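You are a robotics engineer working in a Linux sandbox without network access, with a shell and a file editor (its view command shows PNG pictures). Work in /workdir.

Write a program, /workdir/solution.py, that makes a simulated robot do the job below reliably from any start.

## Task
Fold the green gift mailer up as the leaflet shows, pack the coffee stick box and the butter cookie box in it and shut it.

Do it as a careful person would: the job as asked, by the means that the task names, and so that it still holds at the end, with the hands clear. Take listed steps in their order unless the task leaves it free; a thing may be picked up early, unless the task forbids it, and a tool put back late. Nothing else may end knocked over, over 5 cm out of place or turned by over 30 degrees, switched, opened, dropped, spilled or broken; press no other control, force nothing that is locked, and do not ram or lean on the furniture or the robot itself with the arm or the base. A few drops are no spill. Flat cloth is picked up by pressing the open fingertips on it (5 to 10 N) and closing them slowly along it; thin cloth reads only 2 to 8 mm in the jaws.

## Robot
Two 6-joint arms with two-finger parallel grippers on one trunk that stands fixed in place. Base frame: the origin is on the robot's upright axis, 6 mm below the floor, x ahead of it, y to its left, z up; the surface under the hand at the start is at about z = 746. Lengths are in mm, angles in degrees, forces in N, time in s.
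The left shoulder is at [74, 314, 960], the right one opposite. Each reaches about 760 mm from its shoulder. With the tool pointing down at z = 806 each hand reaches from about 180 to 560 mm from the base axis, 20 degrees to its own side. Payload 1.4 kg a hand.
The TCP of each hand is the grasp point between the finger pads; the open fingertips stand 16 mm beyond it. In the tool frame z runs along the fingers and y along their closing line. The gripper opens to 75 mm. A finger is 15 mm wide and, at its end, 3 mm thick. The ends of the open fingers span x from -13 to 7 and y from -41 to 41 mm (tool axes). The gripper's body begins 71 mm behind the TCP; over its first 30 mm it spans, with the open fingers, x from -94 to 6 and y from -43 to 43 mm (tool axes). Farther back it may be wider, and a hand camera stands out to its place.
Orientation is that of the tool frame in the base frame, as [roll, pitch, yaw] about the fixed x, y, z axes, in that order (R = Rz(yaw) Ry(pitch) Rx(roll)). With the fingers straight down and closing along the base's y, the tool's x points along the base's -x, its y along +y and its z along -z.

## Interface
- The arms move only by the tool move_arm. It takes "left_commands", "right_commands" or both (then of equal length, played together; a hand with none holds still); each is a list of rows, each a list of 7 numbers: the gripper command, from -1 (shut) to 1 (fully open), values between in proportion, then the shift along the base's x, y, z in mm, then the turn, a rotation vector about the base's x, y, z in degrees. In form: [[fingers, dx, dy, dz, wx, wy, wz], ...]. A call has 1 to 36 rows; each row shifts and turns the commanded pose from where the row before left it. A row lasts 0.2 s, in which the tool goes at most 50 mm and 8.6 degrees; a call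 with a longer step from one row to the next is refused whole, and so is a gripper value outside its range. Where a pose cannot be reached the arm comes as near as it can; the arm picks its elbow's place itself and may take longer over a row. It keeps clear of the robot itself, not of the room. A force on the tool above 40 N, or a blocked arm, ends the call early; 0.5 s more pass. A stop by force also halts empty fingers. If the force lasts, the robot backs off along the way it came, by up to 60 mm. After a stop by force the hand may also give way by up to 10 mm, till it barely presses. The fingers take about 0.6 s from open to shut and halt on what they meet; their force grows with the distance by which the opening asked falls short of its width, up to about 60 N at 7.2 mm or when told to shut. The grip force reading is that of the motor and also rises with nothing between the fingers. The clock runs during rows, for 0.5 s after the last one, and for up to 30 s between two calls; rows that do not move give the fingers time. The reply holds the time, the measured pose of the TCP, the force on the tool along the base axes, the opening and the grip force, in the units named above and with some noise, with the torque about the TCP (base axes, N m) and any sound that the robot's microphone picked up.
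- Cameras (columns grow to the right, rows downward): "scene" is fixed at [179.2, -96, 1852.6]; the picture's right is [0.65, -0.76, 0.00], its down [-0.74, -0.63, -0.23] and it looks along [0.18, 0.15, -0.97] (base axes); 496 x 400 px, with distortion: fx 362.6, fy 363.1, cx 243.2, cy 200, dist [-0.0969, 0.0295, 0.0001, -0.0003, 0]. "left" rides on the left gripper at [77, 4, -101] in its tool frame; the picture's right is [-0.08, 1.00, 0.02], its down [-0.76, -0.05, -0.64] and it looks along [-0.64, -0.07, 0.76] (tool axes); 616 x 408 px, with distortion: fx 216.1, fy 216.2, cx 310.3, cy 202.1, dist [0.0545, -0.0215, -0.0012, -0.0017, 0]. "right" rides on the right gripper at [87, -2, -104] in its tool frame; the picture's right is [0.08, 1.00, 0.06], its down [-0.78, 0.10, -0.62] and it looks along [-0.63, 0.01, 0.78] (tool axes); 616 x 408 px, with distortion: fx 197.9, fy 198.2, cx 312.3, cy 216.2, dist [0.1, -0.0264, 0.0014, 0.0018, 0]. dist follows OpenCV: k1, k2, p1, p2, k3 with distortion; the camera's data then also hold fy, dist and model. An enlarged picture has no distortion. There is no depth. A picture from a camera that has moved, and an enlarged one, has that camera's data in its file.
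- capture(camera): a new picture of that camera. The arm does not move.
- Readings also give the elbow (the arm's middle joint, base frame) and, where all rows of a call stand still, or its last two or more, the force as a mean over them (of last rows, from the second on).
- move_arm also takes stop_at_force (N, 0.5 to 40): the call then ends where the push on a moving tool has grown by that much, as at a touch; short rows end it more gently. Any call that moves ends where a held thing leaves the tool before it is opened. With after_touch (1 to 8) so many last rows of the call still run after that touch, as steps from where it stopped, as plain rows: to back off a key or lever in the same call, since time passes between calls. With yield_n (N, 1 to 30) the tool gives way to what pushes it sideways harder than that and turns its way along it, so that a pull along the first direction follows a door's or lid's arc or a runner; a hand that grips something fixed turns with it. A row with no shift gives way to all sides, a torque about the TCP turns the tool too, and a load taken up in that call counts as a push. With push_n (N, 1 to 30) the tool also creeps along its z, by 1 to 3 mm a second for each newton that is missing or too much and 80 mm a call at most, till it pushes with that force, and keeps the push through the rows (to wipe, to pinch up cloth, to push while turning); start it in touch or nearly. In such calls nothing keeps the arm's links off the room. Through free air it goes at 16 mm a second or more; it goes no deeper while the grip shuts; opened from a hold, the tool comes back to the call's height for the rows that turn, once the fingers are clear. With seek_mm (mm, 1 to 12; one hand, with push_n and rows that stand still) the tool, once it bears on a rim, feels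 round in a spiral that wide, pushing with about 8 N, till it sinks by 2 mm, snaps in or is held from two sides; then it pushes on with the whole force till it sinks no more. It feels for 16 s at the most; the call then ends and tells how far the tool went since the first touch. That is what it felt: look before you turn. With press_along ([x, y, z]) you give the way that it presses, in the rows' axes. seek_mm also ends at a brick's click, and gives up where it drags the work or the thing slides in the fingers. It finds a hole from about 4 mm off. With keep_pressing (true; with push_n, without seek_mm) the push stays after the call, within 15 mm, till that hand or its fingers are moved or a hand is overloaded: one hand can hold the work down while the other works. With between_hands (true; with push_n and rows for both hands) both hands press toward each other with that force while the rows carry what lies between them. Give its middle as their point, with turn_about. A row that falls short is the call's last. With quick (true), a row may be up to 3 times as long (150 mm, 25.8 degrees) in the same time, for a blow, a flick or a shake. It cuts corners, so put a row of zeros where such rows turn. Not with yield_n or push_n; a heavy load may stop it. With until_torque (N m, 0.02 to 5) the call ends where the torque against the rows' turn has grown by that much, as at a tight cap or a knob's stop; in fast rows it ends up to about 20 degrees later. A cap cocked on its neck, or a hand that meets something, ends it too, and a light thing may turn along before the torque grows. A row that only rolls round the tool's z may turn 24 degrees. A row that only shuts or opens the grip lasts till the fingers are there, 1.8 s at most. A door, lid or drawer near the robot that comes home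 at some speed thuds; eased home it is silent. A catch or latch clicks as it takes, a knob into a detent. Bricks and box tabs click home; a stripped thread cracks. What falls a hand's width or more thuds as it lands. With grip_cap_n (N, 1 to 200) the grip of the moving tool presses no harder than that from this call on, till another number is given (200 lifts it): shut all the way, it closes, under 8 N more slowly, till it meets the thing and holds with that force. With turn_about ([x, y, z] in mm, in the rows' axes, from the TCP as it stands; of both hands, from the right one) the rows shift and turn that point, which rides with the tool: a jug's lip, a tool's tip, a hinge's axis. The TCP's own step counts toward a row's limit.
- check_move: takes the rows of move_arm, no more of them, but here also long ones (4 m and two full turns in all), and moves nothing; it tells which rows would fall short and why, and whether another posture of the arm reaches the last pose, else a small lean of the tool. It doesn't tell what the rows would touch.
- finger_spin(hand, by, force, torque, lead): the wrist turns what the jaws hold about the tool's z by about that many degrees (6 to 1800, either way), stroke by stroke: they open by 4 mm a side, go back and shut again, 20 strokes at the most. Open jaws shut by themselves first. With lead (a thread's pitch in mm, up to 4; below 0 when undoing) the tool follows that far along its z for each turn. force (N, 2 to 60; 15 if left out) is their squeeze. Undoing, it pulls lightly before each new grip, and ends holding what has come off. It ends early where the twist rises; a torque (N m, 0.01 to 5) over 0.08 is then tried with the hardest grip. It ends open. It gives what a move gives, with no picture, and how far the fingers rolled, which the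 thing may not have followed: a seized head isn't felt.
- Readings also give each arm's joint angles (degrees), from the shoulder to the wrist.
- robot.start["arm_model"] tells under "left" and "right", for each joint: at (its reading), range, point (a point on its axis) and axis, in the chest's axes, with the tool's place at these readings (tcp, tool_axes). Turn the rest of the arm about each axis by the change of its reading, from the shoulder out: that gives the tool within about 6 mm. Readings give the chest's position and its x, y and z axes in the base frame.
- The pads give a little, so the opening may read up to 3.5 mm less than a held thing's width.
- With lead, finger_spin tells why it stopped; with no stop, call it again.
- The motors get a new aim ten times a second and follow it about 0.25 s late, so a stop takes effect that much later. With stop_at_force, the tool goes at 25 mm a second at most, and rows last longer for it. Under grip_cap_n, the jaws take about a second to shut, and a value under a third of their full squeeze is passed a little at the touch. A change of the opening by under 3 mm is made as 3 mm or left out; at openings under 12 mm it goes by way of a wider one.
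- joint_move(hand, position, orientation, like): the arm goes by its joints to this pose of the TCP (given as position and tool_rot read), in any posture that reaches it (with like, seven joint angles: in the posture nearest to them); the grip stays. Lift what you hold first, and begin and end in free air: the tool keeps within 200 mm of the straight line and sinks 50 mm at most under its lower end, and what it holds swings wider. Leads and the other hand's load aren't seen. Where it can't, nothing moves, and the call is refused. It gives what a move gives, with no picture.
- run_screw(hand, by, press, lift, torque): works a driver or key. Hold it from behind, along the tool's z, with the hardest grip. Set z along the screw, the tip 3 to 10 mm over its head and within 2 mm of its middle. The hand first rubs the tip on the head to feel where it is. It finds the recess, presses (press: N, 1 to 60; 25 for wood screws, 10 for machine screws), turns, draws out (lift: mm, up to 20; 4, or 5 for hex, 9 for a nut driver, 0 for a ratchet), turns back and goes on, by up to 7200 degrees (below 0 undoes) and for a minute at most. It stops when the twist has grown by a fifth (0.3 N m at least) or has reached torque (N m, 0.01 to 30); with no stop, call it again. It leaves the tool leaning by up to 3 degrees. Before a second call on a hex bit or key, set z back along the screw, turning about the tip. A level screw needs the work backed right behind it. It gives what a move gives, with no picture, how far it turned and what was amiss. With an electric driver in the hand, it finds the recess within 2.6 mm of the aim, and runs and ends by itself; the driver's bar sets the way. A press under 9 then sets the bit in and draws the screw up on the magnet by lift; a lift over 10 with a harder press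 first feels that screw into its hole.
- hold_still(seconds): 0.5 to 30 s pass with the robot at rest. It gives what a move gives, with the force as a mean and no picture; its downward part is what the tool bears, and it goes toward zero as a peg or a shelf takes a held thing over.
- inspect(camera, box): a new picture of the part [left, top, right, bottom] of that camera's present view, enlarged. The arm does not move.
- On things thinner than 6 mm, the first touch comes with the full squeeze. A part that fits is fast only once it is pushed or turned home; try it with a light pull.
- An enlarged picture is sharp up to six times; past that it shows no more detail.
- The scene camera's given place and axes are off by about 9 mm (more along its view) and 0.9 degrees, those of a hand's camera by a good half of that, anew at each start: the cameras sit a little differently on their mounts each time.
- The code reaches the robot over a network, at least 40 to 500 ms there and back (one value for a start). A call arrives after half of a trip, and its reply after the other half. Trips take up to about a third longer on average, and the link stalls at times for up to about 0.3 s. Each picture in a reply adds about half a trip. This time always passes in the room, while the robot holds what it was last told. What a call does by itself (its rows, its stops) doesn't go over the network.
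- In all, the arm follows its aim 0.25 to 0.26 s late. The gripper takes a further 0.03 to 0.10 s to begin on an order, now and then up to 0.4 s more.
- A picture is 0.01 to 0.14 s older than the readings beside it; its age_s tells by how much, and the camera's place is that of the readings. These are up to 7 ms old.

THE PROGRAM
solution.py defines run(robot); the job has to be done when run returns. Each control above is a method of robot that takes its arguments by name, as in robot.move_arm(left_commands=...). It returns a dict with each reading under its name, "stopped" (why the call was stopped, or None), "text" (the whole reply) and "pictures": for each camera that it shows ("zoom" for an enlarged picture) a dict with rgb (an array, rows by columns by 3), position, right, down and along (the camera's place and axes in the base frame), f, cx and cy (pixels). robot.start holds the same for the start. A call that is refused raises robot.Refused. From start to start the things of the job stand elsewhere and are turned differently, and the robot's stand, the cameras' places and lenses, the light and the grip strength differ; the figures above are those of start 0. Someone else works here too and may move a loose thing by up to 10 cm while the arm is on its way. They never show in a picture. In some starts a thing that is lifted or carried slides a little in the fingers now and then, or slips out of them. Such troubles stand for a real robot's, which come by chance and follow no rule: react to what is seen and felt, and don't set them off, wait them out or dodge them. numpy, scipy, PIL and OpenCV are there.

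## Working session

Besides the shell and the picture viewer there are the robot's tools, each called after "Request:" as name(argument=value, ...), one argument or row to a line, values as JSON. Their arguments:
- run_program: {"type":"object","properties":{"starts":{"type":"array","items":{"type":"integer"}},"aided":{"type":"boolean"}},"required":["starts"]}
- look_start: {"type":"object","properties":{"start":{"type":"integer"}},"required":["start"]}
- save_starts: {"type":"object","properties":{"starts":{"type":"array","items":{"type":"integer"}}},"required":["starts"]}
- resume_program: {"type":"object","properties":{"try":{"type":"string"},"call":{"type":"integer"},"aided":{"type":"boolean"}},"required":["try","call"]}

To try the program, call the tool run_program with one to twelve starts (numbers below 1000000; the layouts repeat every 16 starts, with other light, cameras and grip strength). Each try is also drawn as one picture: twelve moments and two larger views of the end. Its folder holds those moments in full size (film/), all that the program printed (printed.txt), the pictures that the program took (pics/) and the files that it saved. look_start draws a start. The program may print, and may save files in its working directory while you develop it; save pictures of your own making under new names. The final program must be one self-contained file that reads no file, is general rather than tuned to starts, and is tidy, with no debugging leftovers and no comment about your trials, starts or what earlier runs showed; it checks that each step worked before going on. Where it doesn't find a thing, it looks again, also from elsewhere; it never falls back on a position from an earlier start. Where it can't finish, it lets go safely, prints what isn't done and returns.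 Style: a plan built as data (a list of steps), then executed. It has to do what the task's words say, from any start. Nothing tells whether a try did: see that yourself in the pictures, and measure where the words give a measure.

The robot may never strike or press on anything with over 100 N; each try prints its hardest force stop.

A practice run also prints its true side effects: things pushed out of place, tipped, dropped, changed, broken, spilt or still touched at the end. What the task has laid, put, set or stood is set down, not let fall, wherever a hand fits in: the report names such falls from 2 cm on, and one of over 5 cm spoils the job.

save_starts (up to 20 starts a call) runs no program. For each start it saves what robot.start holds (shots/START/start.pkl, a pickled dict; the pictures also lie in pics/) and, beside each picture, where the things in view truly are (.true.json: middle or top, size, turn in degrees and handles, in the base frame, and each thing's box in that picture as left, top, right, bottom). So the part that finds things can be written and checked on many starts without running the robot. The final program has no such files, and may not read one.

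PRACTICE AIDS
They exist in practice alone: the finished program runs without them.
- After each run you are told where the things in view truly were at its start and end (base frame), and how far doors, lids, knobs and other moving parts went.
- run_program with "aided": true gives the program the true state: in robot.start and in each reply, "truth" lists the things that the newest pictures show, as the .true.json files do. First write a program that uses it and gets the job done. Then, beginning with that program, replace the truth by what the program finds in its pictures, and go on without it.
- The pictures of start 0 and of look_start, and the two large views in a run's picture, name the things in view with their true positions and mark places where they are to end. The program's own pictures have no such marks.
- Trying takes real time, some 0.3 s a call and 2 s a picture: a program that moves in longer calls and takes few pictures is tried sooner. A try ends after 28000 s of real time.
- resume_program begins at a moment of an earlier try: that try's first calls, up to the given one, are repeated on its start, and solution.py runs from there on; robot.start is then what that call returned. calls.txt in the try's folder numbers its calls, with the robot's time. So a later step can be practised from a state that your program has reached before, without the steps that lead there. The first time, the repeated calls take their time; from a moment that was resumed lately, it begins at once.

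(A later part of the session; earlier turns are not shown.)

```bash
cd /workdir && cat dev/fold.py
```

```text
# ---------------------------------------------------------------- handling the mailer

CORNER = vec(6, 0, 16)
HOLD = 18.0
UPRIGHT_LID, ROUND_LID = 240, 320
DOUBLE_WALL = {"outer": 90.0, "top": 82.0, "inner": 98.0, "front ear": 90.0, "back ear": 90.0}


def attitude(camera, lean=0.0, toward=X, tilt=0.0):
    """Tool axes: fingers down, the hand's top leaning toward its camera and then tilted toward another side."""
    return turn(cross(Z, toward) * tilt) @ turn(cross(Z, camera) * lean) @ axes(-Z, camera)


def finger(R, toward, gap):
    """The end of the finger that stands on the given side, in the tool frame."""
    return CORNER + np.sign(R[:, 1] @ toward) * (gap / 2 + 1.1) * Y


def springs_to(angle):
    """Where a crease comes to rest once it has been folded so far."""
    return 0.56 * (angle - 8)


class Hinge:
    """Polar places about a crease: `out` points along the panel at no angle, `up` the way that it folds."""

    def __init__(self, origin, out, up):
        self.origin, self.out, self.up = np.asarray(origin, float), out, up

    def along(self, angle):
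        return cos(angle) * self.out + sin(angle) * self.up

    def ahead(self, angle):
        return self.along(angle + 90)

    def point(self, angle, radius, behind=HALF):
        return self.origin + radius * self.along(angle) - behind * self.ahead(angle)


class Hands:
    """What the hands can do with the mailer. Places and forces are given in the mailer's frame."""

    def __init__(self, robot):
        self.body, self.place = Body(robot), pose(p=BEFORE)
        self.angles, self.unsure = dict.fromkeys(CREASES, 0.0), {}
        self.holding, self.pinched, self.retries = {}, {}, 0

    def at(self, point, R, gap=None, force=(0, 0, 0), tip=CORNER):
        T = self.place @ pose(R, np.asarray(point, float) - R @ tip)
        return Station(T, gap, self.place[:3, :3] @ np.asarray(force, float), tip)

    def tip(self, side, tip=CORNER):
        return apply(inv(self.place) @ self.body.arms[side].tool, tip)

    def hinge(self, name, x=0.0, y=0.0):
        """The crease of a panel as it now lies, at the place along it that the flat blank has at x or y."""
        panel = PANELS[name]
        T = frames(np.eye(4), self.angles)[panel.parent]
        return Hinge(apply(T, panel.pivot + (x, y, 0)), T[:3, :3] @ cross(Z, panel.axis), T[:3, 2])

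    def move(self, side, stations, speed=20.0, **options):
        self.body.move(speed, **options, **{side: stations})

    def reach(self, side, station, height):
        """Takes a free hand over the given height to a station."""
        self.body.travel(self.place[2, 3] + height, **{side: station})
        self.body.settle(side)

    def aside(self, *sides, height=100, shift=(0, 0, 0)):
        """Takes hands to where they look at the mailer from its sides, not both along the plane of its front wall."""
        x = {"left": -80 if "front" in self.unsure else -25, "right": -25}
        self.body.travel(self.place[2, 3] + height, **{
            side: self.at((vec(x[side], 215, 120) + shift) * (1, sign(side), 1), attitude(-X, 8, sign(side) * Y, 33), 0)
            for side in sides})

    def wide(self, side, T):
        """A pose moved out to the hand's own side, so far that the hand can turn without meeting the upright lid."""
        lacking = (self.angles["back"] > 45) * max(ROUND_LID - sign(side) * apply(inv(self.place) @ T, TIP)[1], 0)
        return pose(p=sign(side) * lacking * self.place[:3, 1]) @ T

    def skirt(self, side, station, height):
        """Takes a hand over the given height and round the upright lid to a station."""
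        level = self.place[2, 3] + height
        if self.angles["back"] > 45:
            start, over = self.body.arms[side].station.raised(level), station.raised(level)
            self.move(side, [start, Station(self.wide(side, start.T))], 30)
            self.body.travel(level, **{side: Station(self.wide(side, over.T), station.gap)})
            self.move(side, [over, station], 30)
        self.reach(side, station, height)

    def clears_mailer(self, T):
        """Whether the open hand keeps off the mailer's raised parts with the tool at this pose."""
        points = np.vstack([apply(P, PANELS[name].points) for name, P in frames(self.place, self.angles).items()])
        points = apply(inv(T), points[points[:, 2] > self.place[2, 3] + 10])
        return not any(((points > piece.min(0) - 10) & (points < piece.max(0) + 10)).all(1).any()
                       for piece in hand_pieces(WIDE) + CAMERA_PIECES)

    def look(self, busy=None):
        """Measures where the mailer lies, and the creases that may have changed, with all cameras that are free."""
        free = [side for side in SIDES if side not in (busy, *self.holding, *self.pinched)]
        for shift in ((0, 0, 0), (-30, 50, 50), (20, 90, 20)):
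            if free:
                self.aside(*free, shift=shift)
            outline = corners_of(frames(self.place, self.angles))
            views = [self.body.view(camera, None if any(shift) else outline).find_card(self.place[:3, 3])
                     for camera in ("scene", *free)]
            for far in (False, True):
                sighting = Sighting(views, self.place, self.angles)
                share = sighting.measure(self.unsure, far)
                judge(self, sighting, share)  # dev
                if share > 0.42:
                    self.place, self.angles, self.unsure = sighting.place, sighting.angles, {}
                    return True
        raise Trouble("the mailer cannot be made out")

    def hold(self, side, point, height, R=None):
        """Presses the mailer onto the table, the hand tilted out of the other one's way."""
        point, R = vec(*point, HALF)[:3], attitude(-X, 0, sign(side) * Y, 36) if R is None else R
        self.reach(side, self.at(point + 7 * Z, R, 0, tip=TIP), height)
        self.holding[side] = self.at(point - 2 * Z, R, 0, -HOLD * Z, TIP)
        self.move(side, [self.at(point - 2 * Z, R, tip=TIP), self.holding[side]], 5)

    def push(self, side, station, speed):
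        """Moves a hand that pushes on the mailer. If the other one holds it down, that one leans against the push."""
        held = self.holding.get(other(side))
        brace = {other(side): [Station(held.T, None, held.push[:3] - vec(0.6, 0.6, 0) * station.push[:3])]} if held else {}
        self.body.move(speed, **{side: [station]}, **brace)

    def let_go(self, *sides, gap=None, rise=30):
        """Ends the hands' push, opens them and draws them back along their fingers."""
        tools = {side: self.body.arms[side].tool for side in sides}
        for side in sides:
            self.holding.pop(side, None)
            self.pinched.pop(side, None)
        self.body.move(**{side: [Station(T)] for side, T in tools.items()})
        self.body.move(12, **{side: [Station(T, gap), Station(T @ pose(p=-Z * rise))] for side, T in tools.items()})

    def follow(self, side, path, speed=9.0, more=0.5):
        """Pushes along a path of (point, axes, opening, tip, way, expected force, other forces), harder where the hand lags."""
        arm = self.body.arms[side]
        for point, R, gap, tip, way, force, *besides in path:
            for _ in range(3):
                self.push(side, self.at(point, R, gap, max(force + more, 0) * way + sum(besides), tip), speed)
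                push, off = self.place[:3, :3] @ way, point - self.tip(side, tip)
                say('  fol', point, -off, force + more, arm.opening)
                lag = off @ way
                if np.linalg.norm(off - min(lag, 0) * way) > 30:
                    raise Trouble(f"the {side} hand is off its path")
                more = float(np.clip(more + 0.7 * lag / (push @ arm.compliance() @ push), -3, 4))
                if lag < 6 or more == 4:
                    break
        return more

    def pinch(self, side, panel, grip, height, approach=45, thickness=2 * HALF):
        """Takes a panel by its faces. `grip` is the tool's pose on the flat blank."""
        T = frames(self.place, self.angles)[panel] @ grip
        self.reach(side, Station(T @ pose(p=-approach * Z), 30), height)
        self.move(side, [Station(T, 30)], 15)
        self.body.settle(side)
        self.move(side, [Station(T, 0)] * 3, squeeze=60)
        self.body.wait(0.5)
        self.pinched[side] = (panel, grip)
        say('   pinched', self.body.arms[side].opening)
        if not 0.27 * thickness < self.body.arms[side].opening < thickness + 3:
            raise Trouble(f"the {side} hand missed the {panel}")

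    def pinching(self, side, angles, press=0.0, on=(0, 0)):
        """The station of a pinching hand for these angles, as it presses a point of the floor onto the table."""
        panel, grip = self.pinched[side]
        T = frames(self.place, angles)[panel] @ grip
        return Station(T, 0, -press * Z, apply(inv(T) @ self.place, (*on, 0)))

    def bend(self, side, goals, press, on):
        """Takes the pinched panel along as creases turn to their goals."""
        count = max(math.ceil(sum(abs(goal - self.angles[name]) for name, goal in goals.items()) / 6), 1)
        path = [self.pinching(side, {n: a + (goals.get(n, a) - a) * k / count for n, a in self.angles.items()}, press, on)
                for k in range(count + 1)]
        self.move(side, path[:1])
        self.body.play({side: path[1:]}, 36)
        self.angles.update(goals)

    def drag(self, press, lean, **ways):
        """Presses fingertips on a thing and takes it along, as each hand named follows its points in the base frame."""
        def station(side, k, rise, force=(0, 0, 0)):
            inward = self.body.arms[side].inward(ways[side][k])
            R = attitude(sign(side) * Y, lean, unit(inward), np.interp(np.linalg.norm(inward), (380, 600, 690), (0, 38, 58)))
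            return Station(pose(R, ways[side][k] + rise * Z - R @ CORNER), 0, force, CORNER)

        def lag(side, k):
            return (ways[side][k] - apply(self.body.arms[side].tool, CORNER)) * (1, 1, 0)

        self.body.travel(self.place[2, 3] + 85, **{side: station(side, 0, 10) for side in ways})
        self.body.settle(*ways, within=2)
        self.holding = {side: station(side, 0, -2, -press * Z) for side in ways}
        self.body.move(5, **{side: [station(side, 0, -2), self.holding[side]] for side in ways})
        more = {side: np.zeros(3) for side in ways}
        for k in [*range(1, min(map(len, ways.values())) - 1), *[-1] * 5]:
            pulls = {side: more[side] + 0.4 * press * lag(side, k) / max(np.linalg.norm(lag(side, k)), 10) for side in ways}
            self.body.move(16, **{side: [station(side, k, -2, pulls[side] - press * Z)] for side in ways})
            more = {side: np.clip(more[side] + 0.07 * lag(side, k), -3, 3) for side in ways}
            if k == -1 and max(np.linalg.norm(lag(side, k)) for side in ways) < 4:
                break
        self.let_go(*ways)

    def pry(self, side, hinge, length, rest, camera, lean, tilt, height):
        """Lifts a panel with one hand: one finger presses beside the crease, the other takes the cut edge along."""
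        span = length * cos(rest) + HALF * sin(rest)
        gap = min(WIDE, span + 20)
        heel = hinge.origin + (span + 3.4 - gap) * hinge.out + HALF * Z
        squeeze, press = ((13, 17), (17, 22))[self.retries % 2]

        def station(angle, rise, force=0.0, share=0.0, asked=gap, width=gap):
            R = attitude(camera, lean, -hinge.out, angle)
            tip = finger(R, -hinge.out, width)
            return Station(self.at(heel + rise * Z, R, tip=tip).T, asked, -force * Z, tip * vec(1, 1 - 2 * share, 1))

        self.reach(side, station(-4.5, 8), height)
        self.move(side, [station(-4.5, 0), station(-3.5, -1, press, 0.25)], 4)
        self.move(side, [station(-3.5, -1, press, 0.15, span - 6, gap - 5)] * 2, squeeze=squeeze)
        self.body.wait(0.5)
        caught = self.body.arms[side].opening - span  # dev
        self.body.play({side: [station(a, -1, press, -0.1, span - 6, gap - 5 - a / 10) for a in np.linspace(1, tilt, 5)]}, 36)
        say('  PRY', length, round(rest), (squeeze, press), caught, self.body.arms[side].opening - span)
        self.move(side, [station(tilt, -1, 5), station(tilt, 0), station(tilt - 10, 15)])

    def fold_over(self, side, hinge, length, rest, goal, camera, lean, tilt, most):
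        """Gets the shut fingers behind a raised edge and folds its panel so far over that it springs back upright."""
        R = attitude(camera, lean, hinge.out, tilt)
        tip = finger(R, -hinge.out, 2.2)

        def place(angle, back=0.0):
            point = hinge.point(angle, length) + back * hinge.out - 15 * hinge.along(max(angle, 79.5 - tilt))
            return vec(*point[:2], max(point[2], 2))

        def way(angle):
            """The push is aimed inward where the hand may jump ahead, and no steeper than the panel gets."""
            return hinge.ahead(np.interp(angle, (0, 50, 70, 105, 130, 150), (0, 50, 85, 117, 130, 150)))

        self.reach(side, self.at(place(rest, 9 + 15 * sin(10 + tilt)), R, 0, tip=tip), 80)
        self.follow(side, [(place(a), R, 0, tip, way(a), most * (a - rest) / (goal - rest)) for a in spaced(rest, goal, 14)])
        self.body.wait(3)
        peek(self, 'over', side)  # dev
        self.move(side, [self.at(place(goal - 4), R, tip=tip)])
        self.move(side, [self.at(place(a), R, tip=tip) for a in (140, 125, 105, 85, 70)], 12)
        self.let_go(side, rise=45)
        self.aside(side)
        self.let_go(other(side), rise=45)

    def pinch_front_ear(self, side):
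        """Takes a front ear from above, and tells how far the wrist can roll with it."""
        s, ear = sign(side), f"{side} front ear"

        def possible(grip, angle):
            return self.body.arms[side].reaches(frames(self.place, {"front": 84, ear: angle})[ear] @ grip)

        grips = [tip_at((-54 - 28, s * (85 + 38), 0), X, way * Y) for way in (-s, s)]
        grip = grips[0] if possible(grips[0], self.angles[ear]) else grips[1]
        self.pinch(side, ear, grip, 80)
        return max((angle for angle in range(42, 163, 4) if possible(grip, angle)), default=self.angles[ear])

    def roll_front_ear(self, side):
        """Rolls the hand with a pinched front ear, so far that the ear springs back to a right angle."""
        ear, on = f"{side} front ear", (-50, sign(side) * 55)
        most = self.pinch_front_ear(side)
        self.bend(side, {"front": 80}, 8, on)
        self.bend(side, {ear: most}, 8, on)
        self.body.wait(3)
        self.bend(side, {ear: 0.58 * most}, 8, on)
        self.bend(side, {"front": 91}, 4, on)
        self.let_go(side, gap=30, rise=55)

    def holds_back(self, side):
        return side in self.pinched and self.pinched[side][0] == f"{side} back ear" and self.body.arms[side].opening > 0.8

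    def raise_back(self, last):
        """Raises the back wall hand over hand by its standing ears. The hand `last` is left holding it."""
        for side, lean, goal in ((last, 24, 27), (other(last), 19, 60), (last, 20, 87)):
            s, ear, lean = sign(side), f"{side} back ear", lean - self.angles["back"]
            if self.angles["back"] < goal - 5:
                self.unsure = {"back": (0, 96), "lid": (-3, 9), ear: (60, 108)}
                if not self.holds_back(side):
                    grip = tip_at((54 + 28, s * (85 + 30), 0), vec(sin(lean), -s * cos(lean), 0), -X, (-3, 0, 5))
                    self.pinch(side, ear, grip, 90)
                self.bend(side, {ear: 70}, 6, (45, s * 70))
                if other(side) in self.pinched:
                    self.let_go(other(side), gap=30, rise=60)
                    self.angles[f"{other(side)} back ear"] = 86.0
                self.bend(side, {"back": goal}, 8, (45, s * 70))
                self.unsure = {"back": (goal - 15, goal + 8), "lid": (-3, 9), f"{other(side)} back ear": (69, 99)}
                self.look()
                self.pinched[side] = (ear, inv(frames(self.place, self.angles)[ear]) @ self.body.arms[side].aim)

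    def square_ear(self, side):
        """Pushes a back ear in over the floor, where its lower edge does not hold the side flap down."""
        s, ear = sign(side), self.hinge(f"{side} back ear", x=54 + 30)
        R = attitude(-X, 40, s * Y, 25)
        before, square = (self.at(ear.point(90, 42) + s * out * Y, R, 0, tip=finger(R, -s * Y, 2.2)) for out in (30, 0))
        self.reach(side, before, 90)
        self.move(side, [square], 8)
        self.body.settle(side, within=1.5)
        say('  squared', self.tip(side))
        self.move(side, [before])

    def curl(self, side):
        """Curls a side flap up and over the ears with one finger, while the other one pushes its outer wall upright.

        The other hand rocks the mailer to let the fingers under the flap."""
        s = sign(side)
        outer = Hinge((-15, s * 88, 0), s * Y, Z)

        def step(wall, curl, tilt, gap, overlap=17):
            whole = wall + curl
            crease = outer.point(wall, 63.2, 0) + 6.9 * outer.along(wall + curl / 2)
            point = crease + 60 * outer.along(whole) - 2.5 * outer.ahead(whole) - overlap * outer.along(max(whole, 79.5 - tilt))
            R = attitude(-X, 24, s * Y, tilt)
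            return vec(*point[:2], max(point[2], 2)), R, gap, finger(R, -s * Y, gap), outer.ahead(min(whole, 180)), whole / 80

        holder, on = other(side), (20, -s * 50)
        level = self.pinching(holder, self.angles)
        rest = vec(self.angles[f"{side} outer"], self.angles[f"{side} top"] + self.angles[f"{side} inner"])
        if 2 * rest[0] + rest[1] < 22:
            rocked = about(apply(self.place, (0, -s * 89.5, -HALF)), self.place[:3, 0], s * 6.5) @ level.T
            self.move(holder, [level, Station(rocked)], 10)
            rest = vec(7, 8)
        path = [step(wall, curl, 40, np.interp(wall + curl, (57, 99), (0, 74)), np.interp(wall + curl, (15, 62), (17, 22)))
                for wall, curl in (rest + ((80, 68) - rest) * k for k in (0, *np.linspace(0.1, 1, 8)))]
        path += [(*step(*row), -s * inward * Y) for inward, *row in (
            (1.5, 85, 64, 40, 62, 21), (3, 90, 62, 40, 48, 21), (3.5, 90, 72, 38, 46, 21), (3.5, 90, 82, 32, 46, 20),
            (3.5, 90, 93, 25, 46, 19), (3.5, 90, 105, 15, 45, 18), (3, 90, 120, 5, 42, 17), (2, 90, 135, 0, 38, 16),
            (1, 90, 150, 0, 32, 15))]
        point, R, gap, tip = path[0][:4]
        self.reach(side, self.at(point + 25 * outer.along(max(rest.sum() - 90, 0)), R, gap, tip=tip), 90)
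        more = self.follow(side, path[:1])
        peek(self, 'rocked', side)  # dev
        self.holding[holder] = self.pinching(holder, self.angles, 12, on)
        self.move(holder, [level, self.holding[holder]], 10)
        self.body.clicks = 0
        self.follow(side, path[1:], 12, more)
        peek(self, 'curled', side)  # dev

    def seat(self, side):
        """Squeezes the double wall, and lets the fingers slide down it till both its tabs have clicked into their slots."""
        s, arm = sign(side), self.body.arms[side]

        def pinch(width, tilt, squeeze, press):
            R = attitude(-X, 21, s * Y, tilt)
            self.move(side, [self.at((-10, s * 90.6, 18), R, 0, -press * Z, finger(R, s * Y, width))] * 2, 6, squeeze=squeeze)
            say('  seat', width, tilt, squeeze, press, arm.opening, self.tip(side))

        for tilt in (4, 8, 10):
            pinch(20, tilt, 60, 2)
            if arm.opening < 13:
                break
        for tilt in (0, 0, -2):
            for squeeze, press in ((60, 2), (15, 8), (15, 16), (11, 18)):
                if self.body.clicks < 2:
                    pinch(10, tilt, squeeze, press)
                    if not 6 < arm.opening < 15:
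                        raise Trouble(f"the {side} side wall did not roll over")
        if self.body.clicks < 2:
            raise Trouble(f"the tabs of the {side} side wall did not click")
        pinch(10, 0, 60, 4)
        self.pinched[side] = ("floor", inv(self.place) @ arm.aim)

    def hold_wall(self, side):
        """Holds a locked side wall, and the tray by it, right where it stands."""
        R = attitude(-X, 21)
        grip = pose(R, vec(-10, sign(side) * 84.6, 24) - R @ CORNER)
        if side not in self.pinched:
            self.pinch(side, "floor", grip, 100, 55, 10)
        self.pinched[side] = ("floor", pose(p=(self.tip(side) - apply(grip, CORNER)) * (1, 0, 1)) @ grip)
        self.move(side, [self.pinching(side, self.angles)])

    def hold_tuck(self, side):
        s = sign(side)
        self.pinch(side, "tuck", tip_at((248, s * 25, 0), (-cos(40), -s * sin(40), 0), s * Y), UPRIGHT_LID, 55)
        self.bend(side, {}, 6, (50, s * 10))

    def swing_wing(self, side, most):
        """Swings a wing of the upright lid round with one finger, pinches it toward the lid and lets it spring back."""
        s, wing = sign(side), self.hinge(f"{side} wing", x=170)
        R, rest = attitude(-s * Y, -45), self.angles[f"{side} wing"]

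        def step(angle):
            gap = float(np.interp(angle, (120, 145), (50, 31)))
            return wing.point(angle, 37, 2.5), R, gap, finger(R, -X, gap), wing.ahead(angle), min((angle - rest) / 12, 2.6)

        point, _, gap, tip = step(rest - 22)[:4]
        self.reach(side, self.at((point[0], s * 155, point[2]), R, gap, tip=tip), 110)
        self.move(side, [self.at(point, R, tip=tip)])
        self.follow(side, [step(angle) for angle in spaced(rest, 145, 20)], 12)
        gap = 3 + 37 * sin(most)
        self.move(side, [self.at(wing.point(180, 37 * -cos(most), -2.6), R, gap, tip=finger(R, X, gap))] * 3, 8, squeeze=60)
        self.body.wait(1)
        self.move(side, [self.at(step(angle)[0], R, 50, tip=tip) for angle in (120, 90, 60)]
                  + [self.at((25, s * 155, point[2]), R, tip=tip)], 15)

    def roll_tuck(self, side):
        """Rolls the hand with the pinched tuck flap as far as the wrist goes."""
        arm = self.body.arms[side]
        most = max(a for a in range(50, 100, 2) if arm.reaches(self.pinching(side, {**self.angles, "tuck": a}).T))
        self.bend(side, {"tuck": most}, 0, (54, 0))
        self.body.wait(3)
        self.bend(side, {"tuck": springs_to(most)}, 0, (54, 0))
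        self.let_go(side, gap=30, rise=55)

    def draw_lid(self, side):
        """One finger draws the lid down by its tuck flap and steers that in, while the other comes to press the lid home."""
        s, rest = sign(side), vec(self.angles["lid"], self.angles["tuck"])

        def spot(panel, x, lid, tuck):
            return apply(frames(np.eye(4), {**self.angles, "lid": lid, "tuck": tuck})[panel], (x, s * 15, -2.5))

        def draw(lid, tuck):
            R, point = attitude(s * Y, 40), spot("tuck", 256, lid, tuck)
            ways = np.degrees([spot("tuck", 256, lid + 1, tuck) - point, spot("tuck", 256, lid, tuck + 1) - point])
            moments = (260, 190) * np.clip(((lid, tuck) - rest) / 35, 0, 1)
            return point, R, 50, np.linalg.pinv(ways) @ moments, finger(R, -X, 50)

        def press(lid, tilt, gap, tucking):
            R = attitude(s * Y, 40, -X, tilt)
            return spot("lid", 172, lid, 0), R, gap, finger(R, X, gap), vec(-cos(lid), 0, -sin(lid)), 4, tucking * X

        self.reach(side, self.at(*draw(rest[0], rest[1] - 15)), UPRIGHT_LID - 15)
        more = np.zeros(3)
        for row in (rest, rest + (11, 4), rest + (22, 8), (33, rest[1] + 15), (37, 68), (40, 82), (43, 96), (47, 108), (51, 115)):
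            point, R, gap, force, tip = draw(*row)
            for _ in range(3):
                self.push(side, self.at(point, R, gap, force + more, tip), 12)
                lag = (point - self.tip(side, tip)) * (1, 0, 1)
                say('  draw', vec(*row), -lag, force, more)
                more = np.clip(more + lag * (0.1, 0, 0.2), -3, 3)
                if np.linalg.norm(lag) < 5:
                    break
        more = self.follow(side, [press(lid, lid - 50, 50, 5.5) for lid in (54, 58, 62, 66)], 12)
        peek(self, 'tucked', side)  # dev
        self.follow(side, [press(*row) for row in ((70, 12, 56, 2), (75, 2, 62, 0), (81, -6, 68, 0), (87, -10, 72, 0),
                                                   (92, -10, 72, 0), (96, -10, 72, 0))], 12, more)
        self.body.wait(20)
        self.let_go(side, rise=40)
```

```bash
cd /workdir && cat dev/plan.py
```

```text
# ---------------------------------------------------------------- the job

class Job(Hands):
    """The steps of the job. Each makes one attempt and tells whether its goal is reached."""

    def __init__(self, robot):
        super().__init__(robot)
        self.cartons = {"coffee": Carton("coffee stick box", (125, 46, 19), "brown"),
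                        "cookie": Carton("butter cookie box", (115, 44, 19), "yellow")}
        self.table = self.best = self.goal = self.load = None

    def overviews(self):
        """Names the cameras as they come to overlook the table: the scene's, and then those of the raised hands."""
        self.body.travel(self.place[2, 3] + 100, **{side: parked(self.body, side) for side in SIDES})
        yield "scene"
        for forward in (-15, 22):
            self.body.travel(self.place[2, 3] + 100, **{side: overlooking(side, forward) for side in SIDES})
            self.body.wait(0.5)
            yield from SIDES

    def find_blank(self):
        """Finds the flat blank, and corrects by it the place of the camera that shows it."""
        for camera in self.overviews():
            place, _ = spot_blank(self.body.view(camera))
            view = self.body.view(camera, corners_of(frames(place, {}))).find_card(place[:3, 3])
            sighting = Sighting([view], place, self.angles)
            sighting.measure({})
            place = sighting.place if np.linalg.norm(twist_between(self.place, sighting.place) * (1, 1, 1, 3, 3, 3)) > 3 else self.place
            share, _ = fit_to_blank(view, place)
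            say('blank', camera, share, sighting.place[:3, 3], heading(sighting.place))
            if share > 0.5:
                self.place, self.body.cameras[camera].place = place, view.place
                anchor(self)  # dev
                return True
        return False

    def learn_eye(self, side):
        return place_eye(self.body, side)

    def learn_arm(self, side, count):
        """Calibrates an arm on the blank, which must lie still meanwhile."""
        place = self.place
        agreed = calibrate(self.body, side, place, count)
        return self.find_blank() and agreed and self.place is place

    def survey(self):
        """Finds the boxes and the free part of the table, and chooses where to fold."""
        views = [self.body.view(camera).find_card(self.place[:3, 3]) for camera in self.overviews()]
        for view in views[1:]:
            fit_camera(view, frames(self.place, {}), [5, 5, 5, 1.5, 1.5, 1.5], (12, 8, 5, 3, 3))
        record(self, 'survey', views)  # dev
        if not all(carton.find(views, self.place[2, 3] - HALF) for carton in self.cartons.values()):
            return False
        self.table = Table(views, self.place, self.cartons.values())
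        drift = np.mean([arm.terms(EASY)[:2] @ arm.errors for arm in self.body.arms.values()], 0)
        self.best = pose(p=(*(drift + (392, 0)), self.place[2, 3]))
        self.goal = self.table.work_place(self.best[:3, 3])
        say('goal', self.goal[:2, 3] - drift, heading(self.goal), 'drift', drift, 'crowding', self.table.crowding(self.goal))
        return True

    def in_place(self, slack=1):
        off = twist_between(self.place, self.goal)
        say('  off', off[[0, 1, 5]])
        return np.linalg.norm(off[:2] / (10, 14)) < slack and abs(off[5]) < 3 * slack

    def place_blank(self, see):
        """Slides the blank by its side flaps to where both arms work well."""
        if see(self) and not self.in_place():
            way = self.table.way(self.place, self.goal)
            self.drag(10, 5, **{side: [apply(T, (10, sign(side) * 185, HALF)) for T in way] for side in SIDES})
            self.place = self.goal
            return see(self) and self.in_place()
        return self.in_place()

    def place_tray(self, slack, busy=None):
        """Sets the tray square before the robot, now that its lid takes no more room."""
        side = other(busy or "left")
        if not self.table.lack(apply(self.best, PANELS["floor"].outline), 15):
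            self.goal = self.best
        if not self.in_place(slack):
            self.hold_wall(side)
            self.place = self.goal
            self.move(side, [self.pinching(side, self.angles)], 8)
            self.body.settle(side, within=2)
        if self.pinched:
            self.let_go(*self.pinched, gap=30, rise=60)
            self.look(busy)
        return self.in_place(slack)

    def in_tray(self, carton):
        return carton.place is not None and (np.abs(apply(inv(self.place), carton.place[:3, 3])[:2]) < (50, 80)).all()

    def find_carton(self, carton):
        """Looks for a box whose place is not known, and gives it to the hand on its side."""
        if carton.place is None:
            views = [self.body.view(camera).find_card(self.place[:3, 3]) for camera in self.overviews()]
            record(self, 'refind', views)  # dev
            if not carton.find(views, self.place[2, 3] - HALF):
                return False
        if not self.in_tray(carton):
            carton.side = SIDES[int(apply(inv(self.goal), carton.place[:3, 3])[1] < 0)]
        return True

    def room_for(self, carton):
        """A map of the distance from the other box and from all that the mailer and the hands need."""
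        others = [c.corners(c.place) for c in self.cartons.values() if c is not carton and c.place is not None]
        return self.table.apart_from(self.table.way(self.place, self.goal), self.angles, others)

    def draw_near(self, carton):
        """Drags a box by its top toward where its hand works with ease."""
        top, room = apply(carton.place, carton.size * Z / 2), self.room_for(carton)
        wanted = vec(390, sign(carton.side) * 330, top[2]) - top
        ways = [np.linspace(0, 1, 8)[:, None] * (turn(Z * yaw) @ unit(wanted)) * min(np.linalg.norm(wanted), 130)
                for yaw in (0, 15, -15, 30, -30, 45, -45)]
        way = min(ways, key=lambda way: sum(self.table.lack(carton.rim(carton.place) + shift, 10, r)
                                            for shift in way for r in (room, None)))
        say('draw near', top, way[-1])
        carton.place = None
        if self.angles["back"] > 45:
            self.move(carton.side, [Station(self.wide(carton.side, self.body.arms[carton.side].aim))], 30)
        self.drag(5, 5 + 28 * (self.angles["back"] > 45), **{carton.side: top + way})

    def choose_grip(self, carton, places):
        """A grip with which the hand reaches the box and the first possible of some places for it; and that place."""
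        def approach(T):
            return [T, pose(p=80 * Z) @ T, self.wide(carton.side, pose(p=80 * Z) @ T)]

        def possible(T):
            return all(self.body.arms[carton.side].reaches(P, 6) for P in approach(T)) and clears_robot(T)

        grips = [grip for grip in carton.grips()
                 if possible(carton.place @ grip) and all(map(self.clears_mailer, approach(carton.place @ grip)))]
        return next(((grip, place) for choice in places for grip in grips for place in choice if possible(place @ grip)), (None, None))

    def see_carton(self, carton):
        """Takes a close look at a box on the table, and notes its print."""
        view = self.body.view(carton.side).find_card(carton.place[:3, 3])
        record(self, 'carton', [view], carton.name, carton.place)  # dev
        carton.place[2, 3] = self.place[2, 3] - HALF + carton.size[2] / 2
        place, score = carton.fit([view], carton.place, (0, -3, 3, -6, 6))
        judge_box(self, carton, place, score)  # dev
        if score < 0.18:
            carton.place = None
            raise Trouble(f"the {carton.name} is not where it was")
        carton.place, carton.print = place, carton.top(view, place)

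    def pick_up(self, carton, grip):
        """Looks at a box from close by, and lifts it a little."""
        for _ in range(3):
            before = carton.place
            self.skirt(carton.side, Station(before @ pose(p=(20 * np.sign(grip[0, 0]), 0, 55)) @ grip, WIDE), 100)
            self.see_carton(carton)
            if np.linalg.norm(twist_between(before, carton.place)) < 10:
                break
        self.take(carton, carton.place @ grip, WIDE)
        self.move(carton.side, [Station(pose(p=15 * Z) @ carton.place @ grip)], 8)
        self.check_load()

    def take(self, carton, T, gap):
        """Comes down to this pose of the tool and shuts the hand gently on the box."""
        self.move(carton.side, [Station(pose(p=35 * Z) @ T, gap), Station(T)])
        self.body.settle(carton.side, within=1.5)
        self.move(carton.side, [Station(T, 0)] * 3, squeeze=12)
        self.body.wait(0.5)
        self.load = (carton, T)
        self.check_load()

    def check_load(self):
        carton, _ = self.load
        say('  load', self.body.arms[carton.side].opening)
        if abs(self.body.arms[carton.side].opening + 1 - carton.size[1]) > 5:
            carton.place = self.load = None
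            raise Trouble(f"the {carton.name} is not in the hand")

    def set_down(self, T, height):
        """Takes the box in the hand over a height to this pose of the tool, and lets it go there."""
        carton, _ = self.load
        self.reach(carton.side, Station(pose(p=6 * Z) @ T), height)
        self.check_load()
        self.move(carton.side, [Station(T, None, -2 * Z)], 4)
        self.load = None
        self.move(carton.side, [Station(T, carton.size[1] + 10), Station(T), Station(T @ pose(p=-25 * Z))])

    def clear_way(self, name):
        """Puts a box aside if it lies where the blank or the hands will go."""
        carton = self.cartons[name]
        if not self.find_carton(carton):
            return False
        room = self.room_for(carton)
        if not self.table.lack(carton.rim(carton.place), 15, room):
            return True

        def cost(place):
            lack = self.table.lack(carton.rim(place), 35, room) + self.table.lack(carton.rim(place), 25)
            return 20 * lack + np.linalg.norm(place[:2, 3] - (390, sign(carton.side) * 330))

        spots = sorted((pose(turn(Z * yaw), (x, sign(carton.side) * y, carton.place[2, 3])) for x in range(270, 521, 25)
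                        for y in range(230, 531, 20) for yaw in range(0, 180, 30)), key=cost)
        grip, spot = self.choose_grip(carton, [(T, T @ pose(turn(Z * 180))) for T in spots[:40]])
        if grip is None:
            self.draw_near(carton)
            return False
        say('aside', name, spot[:2, 3], heading(spot), cost(spot))
        self.pick_up(carton, grip)
        self.set_down(spot @ grip, 25)
        carton.place = spot
        self.see_carton(carton)
        return True

    def pry_back_ear(self, side):
        ear = f"{side} back ear"
        if self.angles[ear] < 12:
            self.unsure = {ear: (0, 54)}
            self.pry(side, self.hinge(ear, x=76), 49.3, self.angles[ear], -X, 35, 42, 60)
            self.look()
        return self.angles[ear] >= 12

    def pry_front(self):
        if self.angles["front"] < 17:
            self.unsure = {"front": (0, 54)}
            self.pry("right", self.hinge("front", y=-28), 62.6, self.angles["front"], -Y, 25, 35, 45)
            self.look()
        return self.angles["front"] >= 17

    def fold_front(self):
        if self.angles["front"] < 82:
            self.unsure = {"front": (0, 120), "left front ear": (-45, 0), "right front ear": (-45, 0)}
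            self.hold("left", (28, -20), 40)
            self.fold_over("right", self.hinge("front", y=-28), 62.6, self.angles["front"], 167, -Y, 35, 10, 7)
            self.look()
        return self.angles["front"] >= 82

    def fold_front_ear(self, side):
        ear = f"{side} front ear"
        if self.angles[ear] < 75:
            self.unsure = {"front": (self.angles["front"] - 15, self.angles["front"] + 15), ear: (self.angles[ear] - 12, 120)}
            self.roll_front_ear(side)
            self.look()
        return self.angles[ear] >= 75

    def fold_back_ear(self, side):
        s, ear = sign(side), f"{side} back ear"
        if self.angles[ear] < 75:
            self.unsure = {ear: (0, 126)}
            self.hold(other(side), (40, -25 * s), 80, attitude(-s * Y, 30))
            self.fold_over(side, self.hinge(ear, x=76), 49.3, self.angles[ear], 156, -X, 12, 20, 3.5)
            self.look()
        return self.angles[ear] >= 75

    def right_front(self):
        """Draws a front wall that leans outward upright by its ear."""
        if self.angles["front"] < 82:
            self.unsure = {"front": (self.angles["front"] - 15, 96)}
            self.pinch_front_ear("right")
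            self.bend("right", {"front": 96}, 4, (-50, -55))
            self.let_go("right", gap=30, rise=55)
            self.look()
        return self.angles["front"] >= 78

    def rolled(self, side):
        return self.angles[f"{side} outer"] > 80 and self.angles[f"{side} top"] + self.angles[f"{side} inner"] > 168

    def fold_side(self, side):
        """Raises a side wall, rolls it over the ears and locks it, while the other hand holds the mailer."""
        s, holder = sign(side), other(side)
        if self.rolled(side):
            self.hold(side, (-5, s * 84, 65.3), 90, attitude(-X, 26, s * Y, 20))
            self.let_go(side)
        else:
            if self.rolled(holder):
                self.hold_wall(holder)
            else:
                self.raise_back(holder)
            self.unsure = {"back": (30, 96), f"{side} outer": (0, 96), f"{side} top": (0, 84), f"{side} inner": (0, 108)}
            if self.angles[f"{side} outer"] < 15:
                self.square_ear(side)
            self.curl(side)
            self.seat(side)
        if holder in self.pinched:
            self.let_go(holder, gap=30, rise=60)
        self.angles.update({f"{side} {name}": angle for name, angle in DOUBLE_WALL.items()}, front=90.0, back=90.0)
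        self.unsure = {"lid": (-9, 15)}
        return self.look()

    def bed(self, carton):
        """The pose of a box in the middle of the tray, on top of what is there."""
        level = HALF + sum(c.size[2] for c in self.cartons.values() if c.packed)
        return self.place @ pose(turn(Z * 90), (9, 0, level + carton.size[2] / 2))

    def tilted(self, place):
        """The pose in which a box is held over its place in the tray, so that the wrist keeps off the lid."""
        return nudged(place, np.r_[5 * Z, -14 * self.place[:3, 1]])

    def above(self, carton, out, gap=None):
        """The station in which a box's hand clears the tray's walls, so far out to its own side."""
        shift = self.place[:3, :3] @ (-16, sign(carton.side) * out, 88 - apply(carton.inside, CORNER)[2])
        return Station(pose(p=shift) @ self.place @ carton.inside, gap)

    def pack(self, name):
        """Lays a box into the tray and sees to it that it leaves room for the lid's wings."""
        carton = self.cartons[name]
        carton.packed = False
        self.place_tray(3)
        if self.find_carton(carton) and not self.in_tray(carton):
            grip, held = self.choose_grip(carton, [[self.tilted(self.bed(carton) @ pose(turn(Z * yaw))) for yaw in (0, 180)]])
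            if grip is None:
                self.draw_near(carton)
                return False
            carton.inside = inv(self.place) @ held @ grip
            self.pick_up(carton, grip)
            self.skirt(carton.side, self.above(carton, ROUND_LID), 30)
            self.look(carton.side)
            self.place_tray(3, carton.side)
            self.check_load()
            self.move(carton.side, [self.above(carton, ROUND_LID), self.above(carton, 0)], 30)
            self.set_down(self.place @ carton.inside, 83)
        elif carton.inside is not None:
            self.skirt(carton.side, self.above(carton, ROUND_LID, 60), 100)
        return carton.inside is not None and self.centre(carton)

    def centre(self, carton):
        """Looks at a box in the tray, and moves it to the middle unless it lies there."""
        bed, inside = self.bed(carton), self.place @ carton.inside
        self.move(carton.side, [self.above(carton, 0)])
        view = self.body.view(carton.side)
        place, score = carton.match(view, bed)
        record(self, 'carton', [view], carton.name, bed)  # dev
        judge_box(self, carton, place, score)  # dev
        carton.place = place if score > 0.48 else None
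        carton.packed = score > 0.48 and np.abs(carton.corners(inv(self.place) @ place)[:, 1]).max() < 69.5
        if carton.place is not None and not carton.packed:
            off = (*(place - bed)[:2, 3], (heading(place) - heading(bed) + 90) % 180 - 90)
            self.take(carton, slid(bed, *off) @ inv(bed) @ inside, 60)
            self.set_down(inside, 0)
        self.move(carton.side, [self.above(carton, 0), self.above(carton, ROUND_LID)], 30)
        self.unsure = {"lid": (-9, 15)}
        return self.look() and carton.packed

    def fold_wing(self, side):
        """Folds a wing of the lid to a right angle, while the other hand holds the lid by its tuck flap."""
        wing, rest = f"{side} wing", self.angles[f"{side} wing"]
        if rest < 84:
            if side in self.pinched:
                self.let_go(side, gap=30, rise=55)
                self.aside(side, height=UPRIGHT_LID)
            self.unsure = {"lid": (-9, 15), "tuck": (-12, 12), wing: (0, 120)}
            if other(side) not in self.pinched:
                self.hold_tuck(other(side))
            self.swing_wing(side, 169 if rest < 60 else 175)
            self.look()
        return self.angles[wing] >= 84

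    def fold_tuck(self):
        if self.angles["tuck"] < 32:
            self.unsure = {"lid": (-9, 21), "tuck": (0, 66)}
            if "left" not in self.pinched:
                self.hold_tuck("left")
            if "right" not in self.holding:
                self.hold("right", (-10, -85, 65.3), 90)
            self.roll_tuck("left")
            self.aside("left", height=UPRIGHT_LID)
            self.look()
        return self.angles["tuck"] >= 32

    def shut(self):
        if "right" not in self.holding:
            self.hold("right", (-10, -85, 65.3), 90)
        self.unsure = {"lid": (0, 93), "tuck": (30, 120)}
        self.draw_lid("left")
        self.aside("left")
        self.let_go("right")
        self.look()
        return self.angles["lid"] > 78

    def free_hands(self, sides):
        """Sets down what is carried, and lets go of the mailer."""
        if self.load:
            self.set_down(self.load[1], 90)
        for side in sides:
            if side in self.holding or side in self.pinched or self.tip(side)[2] < 100:
                self.let_go(side, gap=max(self.body.arms[side].opening + 8, 30 * (side in self.pinched)), rise=max(160 - self.tip(side)[2], 50))

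    def withdraw(self):
        self.free_hands(SIDES)
        next(self.overviews())
        return True

    def recover(self):
        """Frees the hands and looks at the mailer. A raised back wall stays held, or the blank would tip over."""
        self.free_hands([side for side in SIDES if not self.holds_back(side)])
        if self.unsure:
            self.look()


Step = namedtuple("Step", "name action arguments tries")
PLAN = [
    *[Step(f"find the {side} fingertips in their camera", Job.learn_eye, (side,), 3) for side in SIDES],
    Step("find the blank", Job.find_blank, (), 2),
    *[Step(f"get to know the {side} arm", Job.learn_arm, (side, 5), 3) for side in SIDES],
    Step("survey the table", Job.survey, (), 3),
    *[Step(f"get the {name} box out of the way", Job.clear_way, (name,), 7) for name in ("coffee", "cookie")],
    Step("slide the blank before the robot", Job.place_blank, (Job.find_blank,), 6),
    *[Step(f"calibrate the {side} arm", Job.learn_arm, (side, 11), 3) for side in SIDES],
    *[Step(f"lift the edge of the {side} back ear", Job.pry_back_ear, (side,), 12) for side in SIDES],
    Step("lift the edge of the front wall", Job.pry_front, (), 14),
    Step("fold the front wall up", Job.fold_front, (), 4),
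    *[Step(f"fold the {side} front ear in", Job.fold_front_ear, (side,), 5) for side in SIDES],
    *[Step(f"fold the {side} back ear in", Job.fold_back_ear, (side,), 4) for side in SIDES],
    Step("set the front wall upright", Job.right_front, (), 3),
    Step("straighten the blank", Job.place_blank, (Job.look,), 5),
    *[Step(f"raise and lock the {side} side wall", Job.fold_side, (side,), 4) for side in SIDES],
    Step("straighten the tray", Job.place_tray, (1,), 4),
    *[Step(f"pack the {name} box", Job.pack, (name,), 9) for name in ("coffee", "cookie")],
    Step("straighten the full tray", Job.place_tray, (2,), 4),
    *[Step(f"fold the lid's {side} wing", Job.fold_wing, (side,), 4) for side in SIDES],
    Step("fold the tuck flap", Job.fold_tuck, (), 3),
    Step("shut the lid", Job.shut, (), 3),
    Step("take the hands away", Job.withdraw, (), 3),
]


def attempt(job, action, *arguments):
    """True if the action reached its goal, False if not yet, and None if it ran into trouble."""
    try:
        return action(job, *arguments)
    except (Trouble, job.body.robot.Refused) as trouble:
        print(f"Trouble: {trouble}")
        troubled(job, trouble)  # dev
        return None


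def execute(job, steps):
    for k, step in enumerate(steps):
        for retries in range(step.tries):
            job.retries = retries
            keep(job, step)  # dev
            done = attempt(job, step.action, *step.arguments)
            if done:
                break
            if done is None:
                attempt(job, Job.recover)
        else:
            attempt(job, Job.withdraw)
            print("Not done:", "; ".join(left.name for left in steps[k:]))
            return
    print("The mailer is folded, packed and shut.")


def run(robot):
    execute(Job(robot), PLAN)
```

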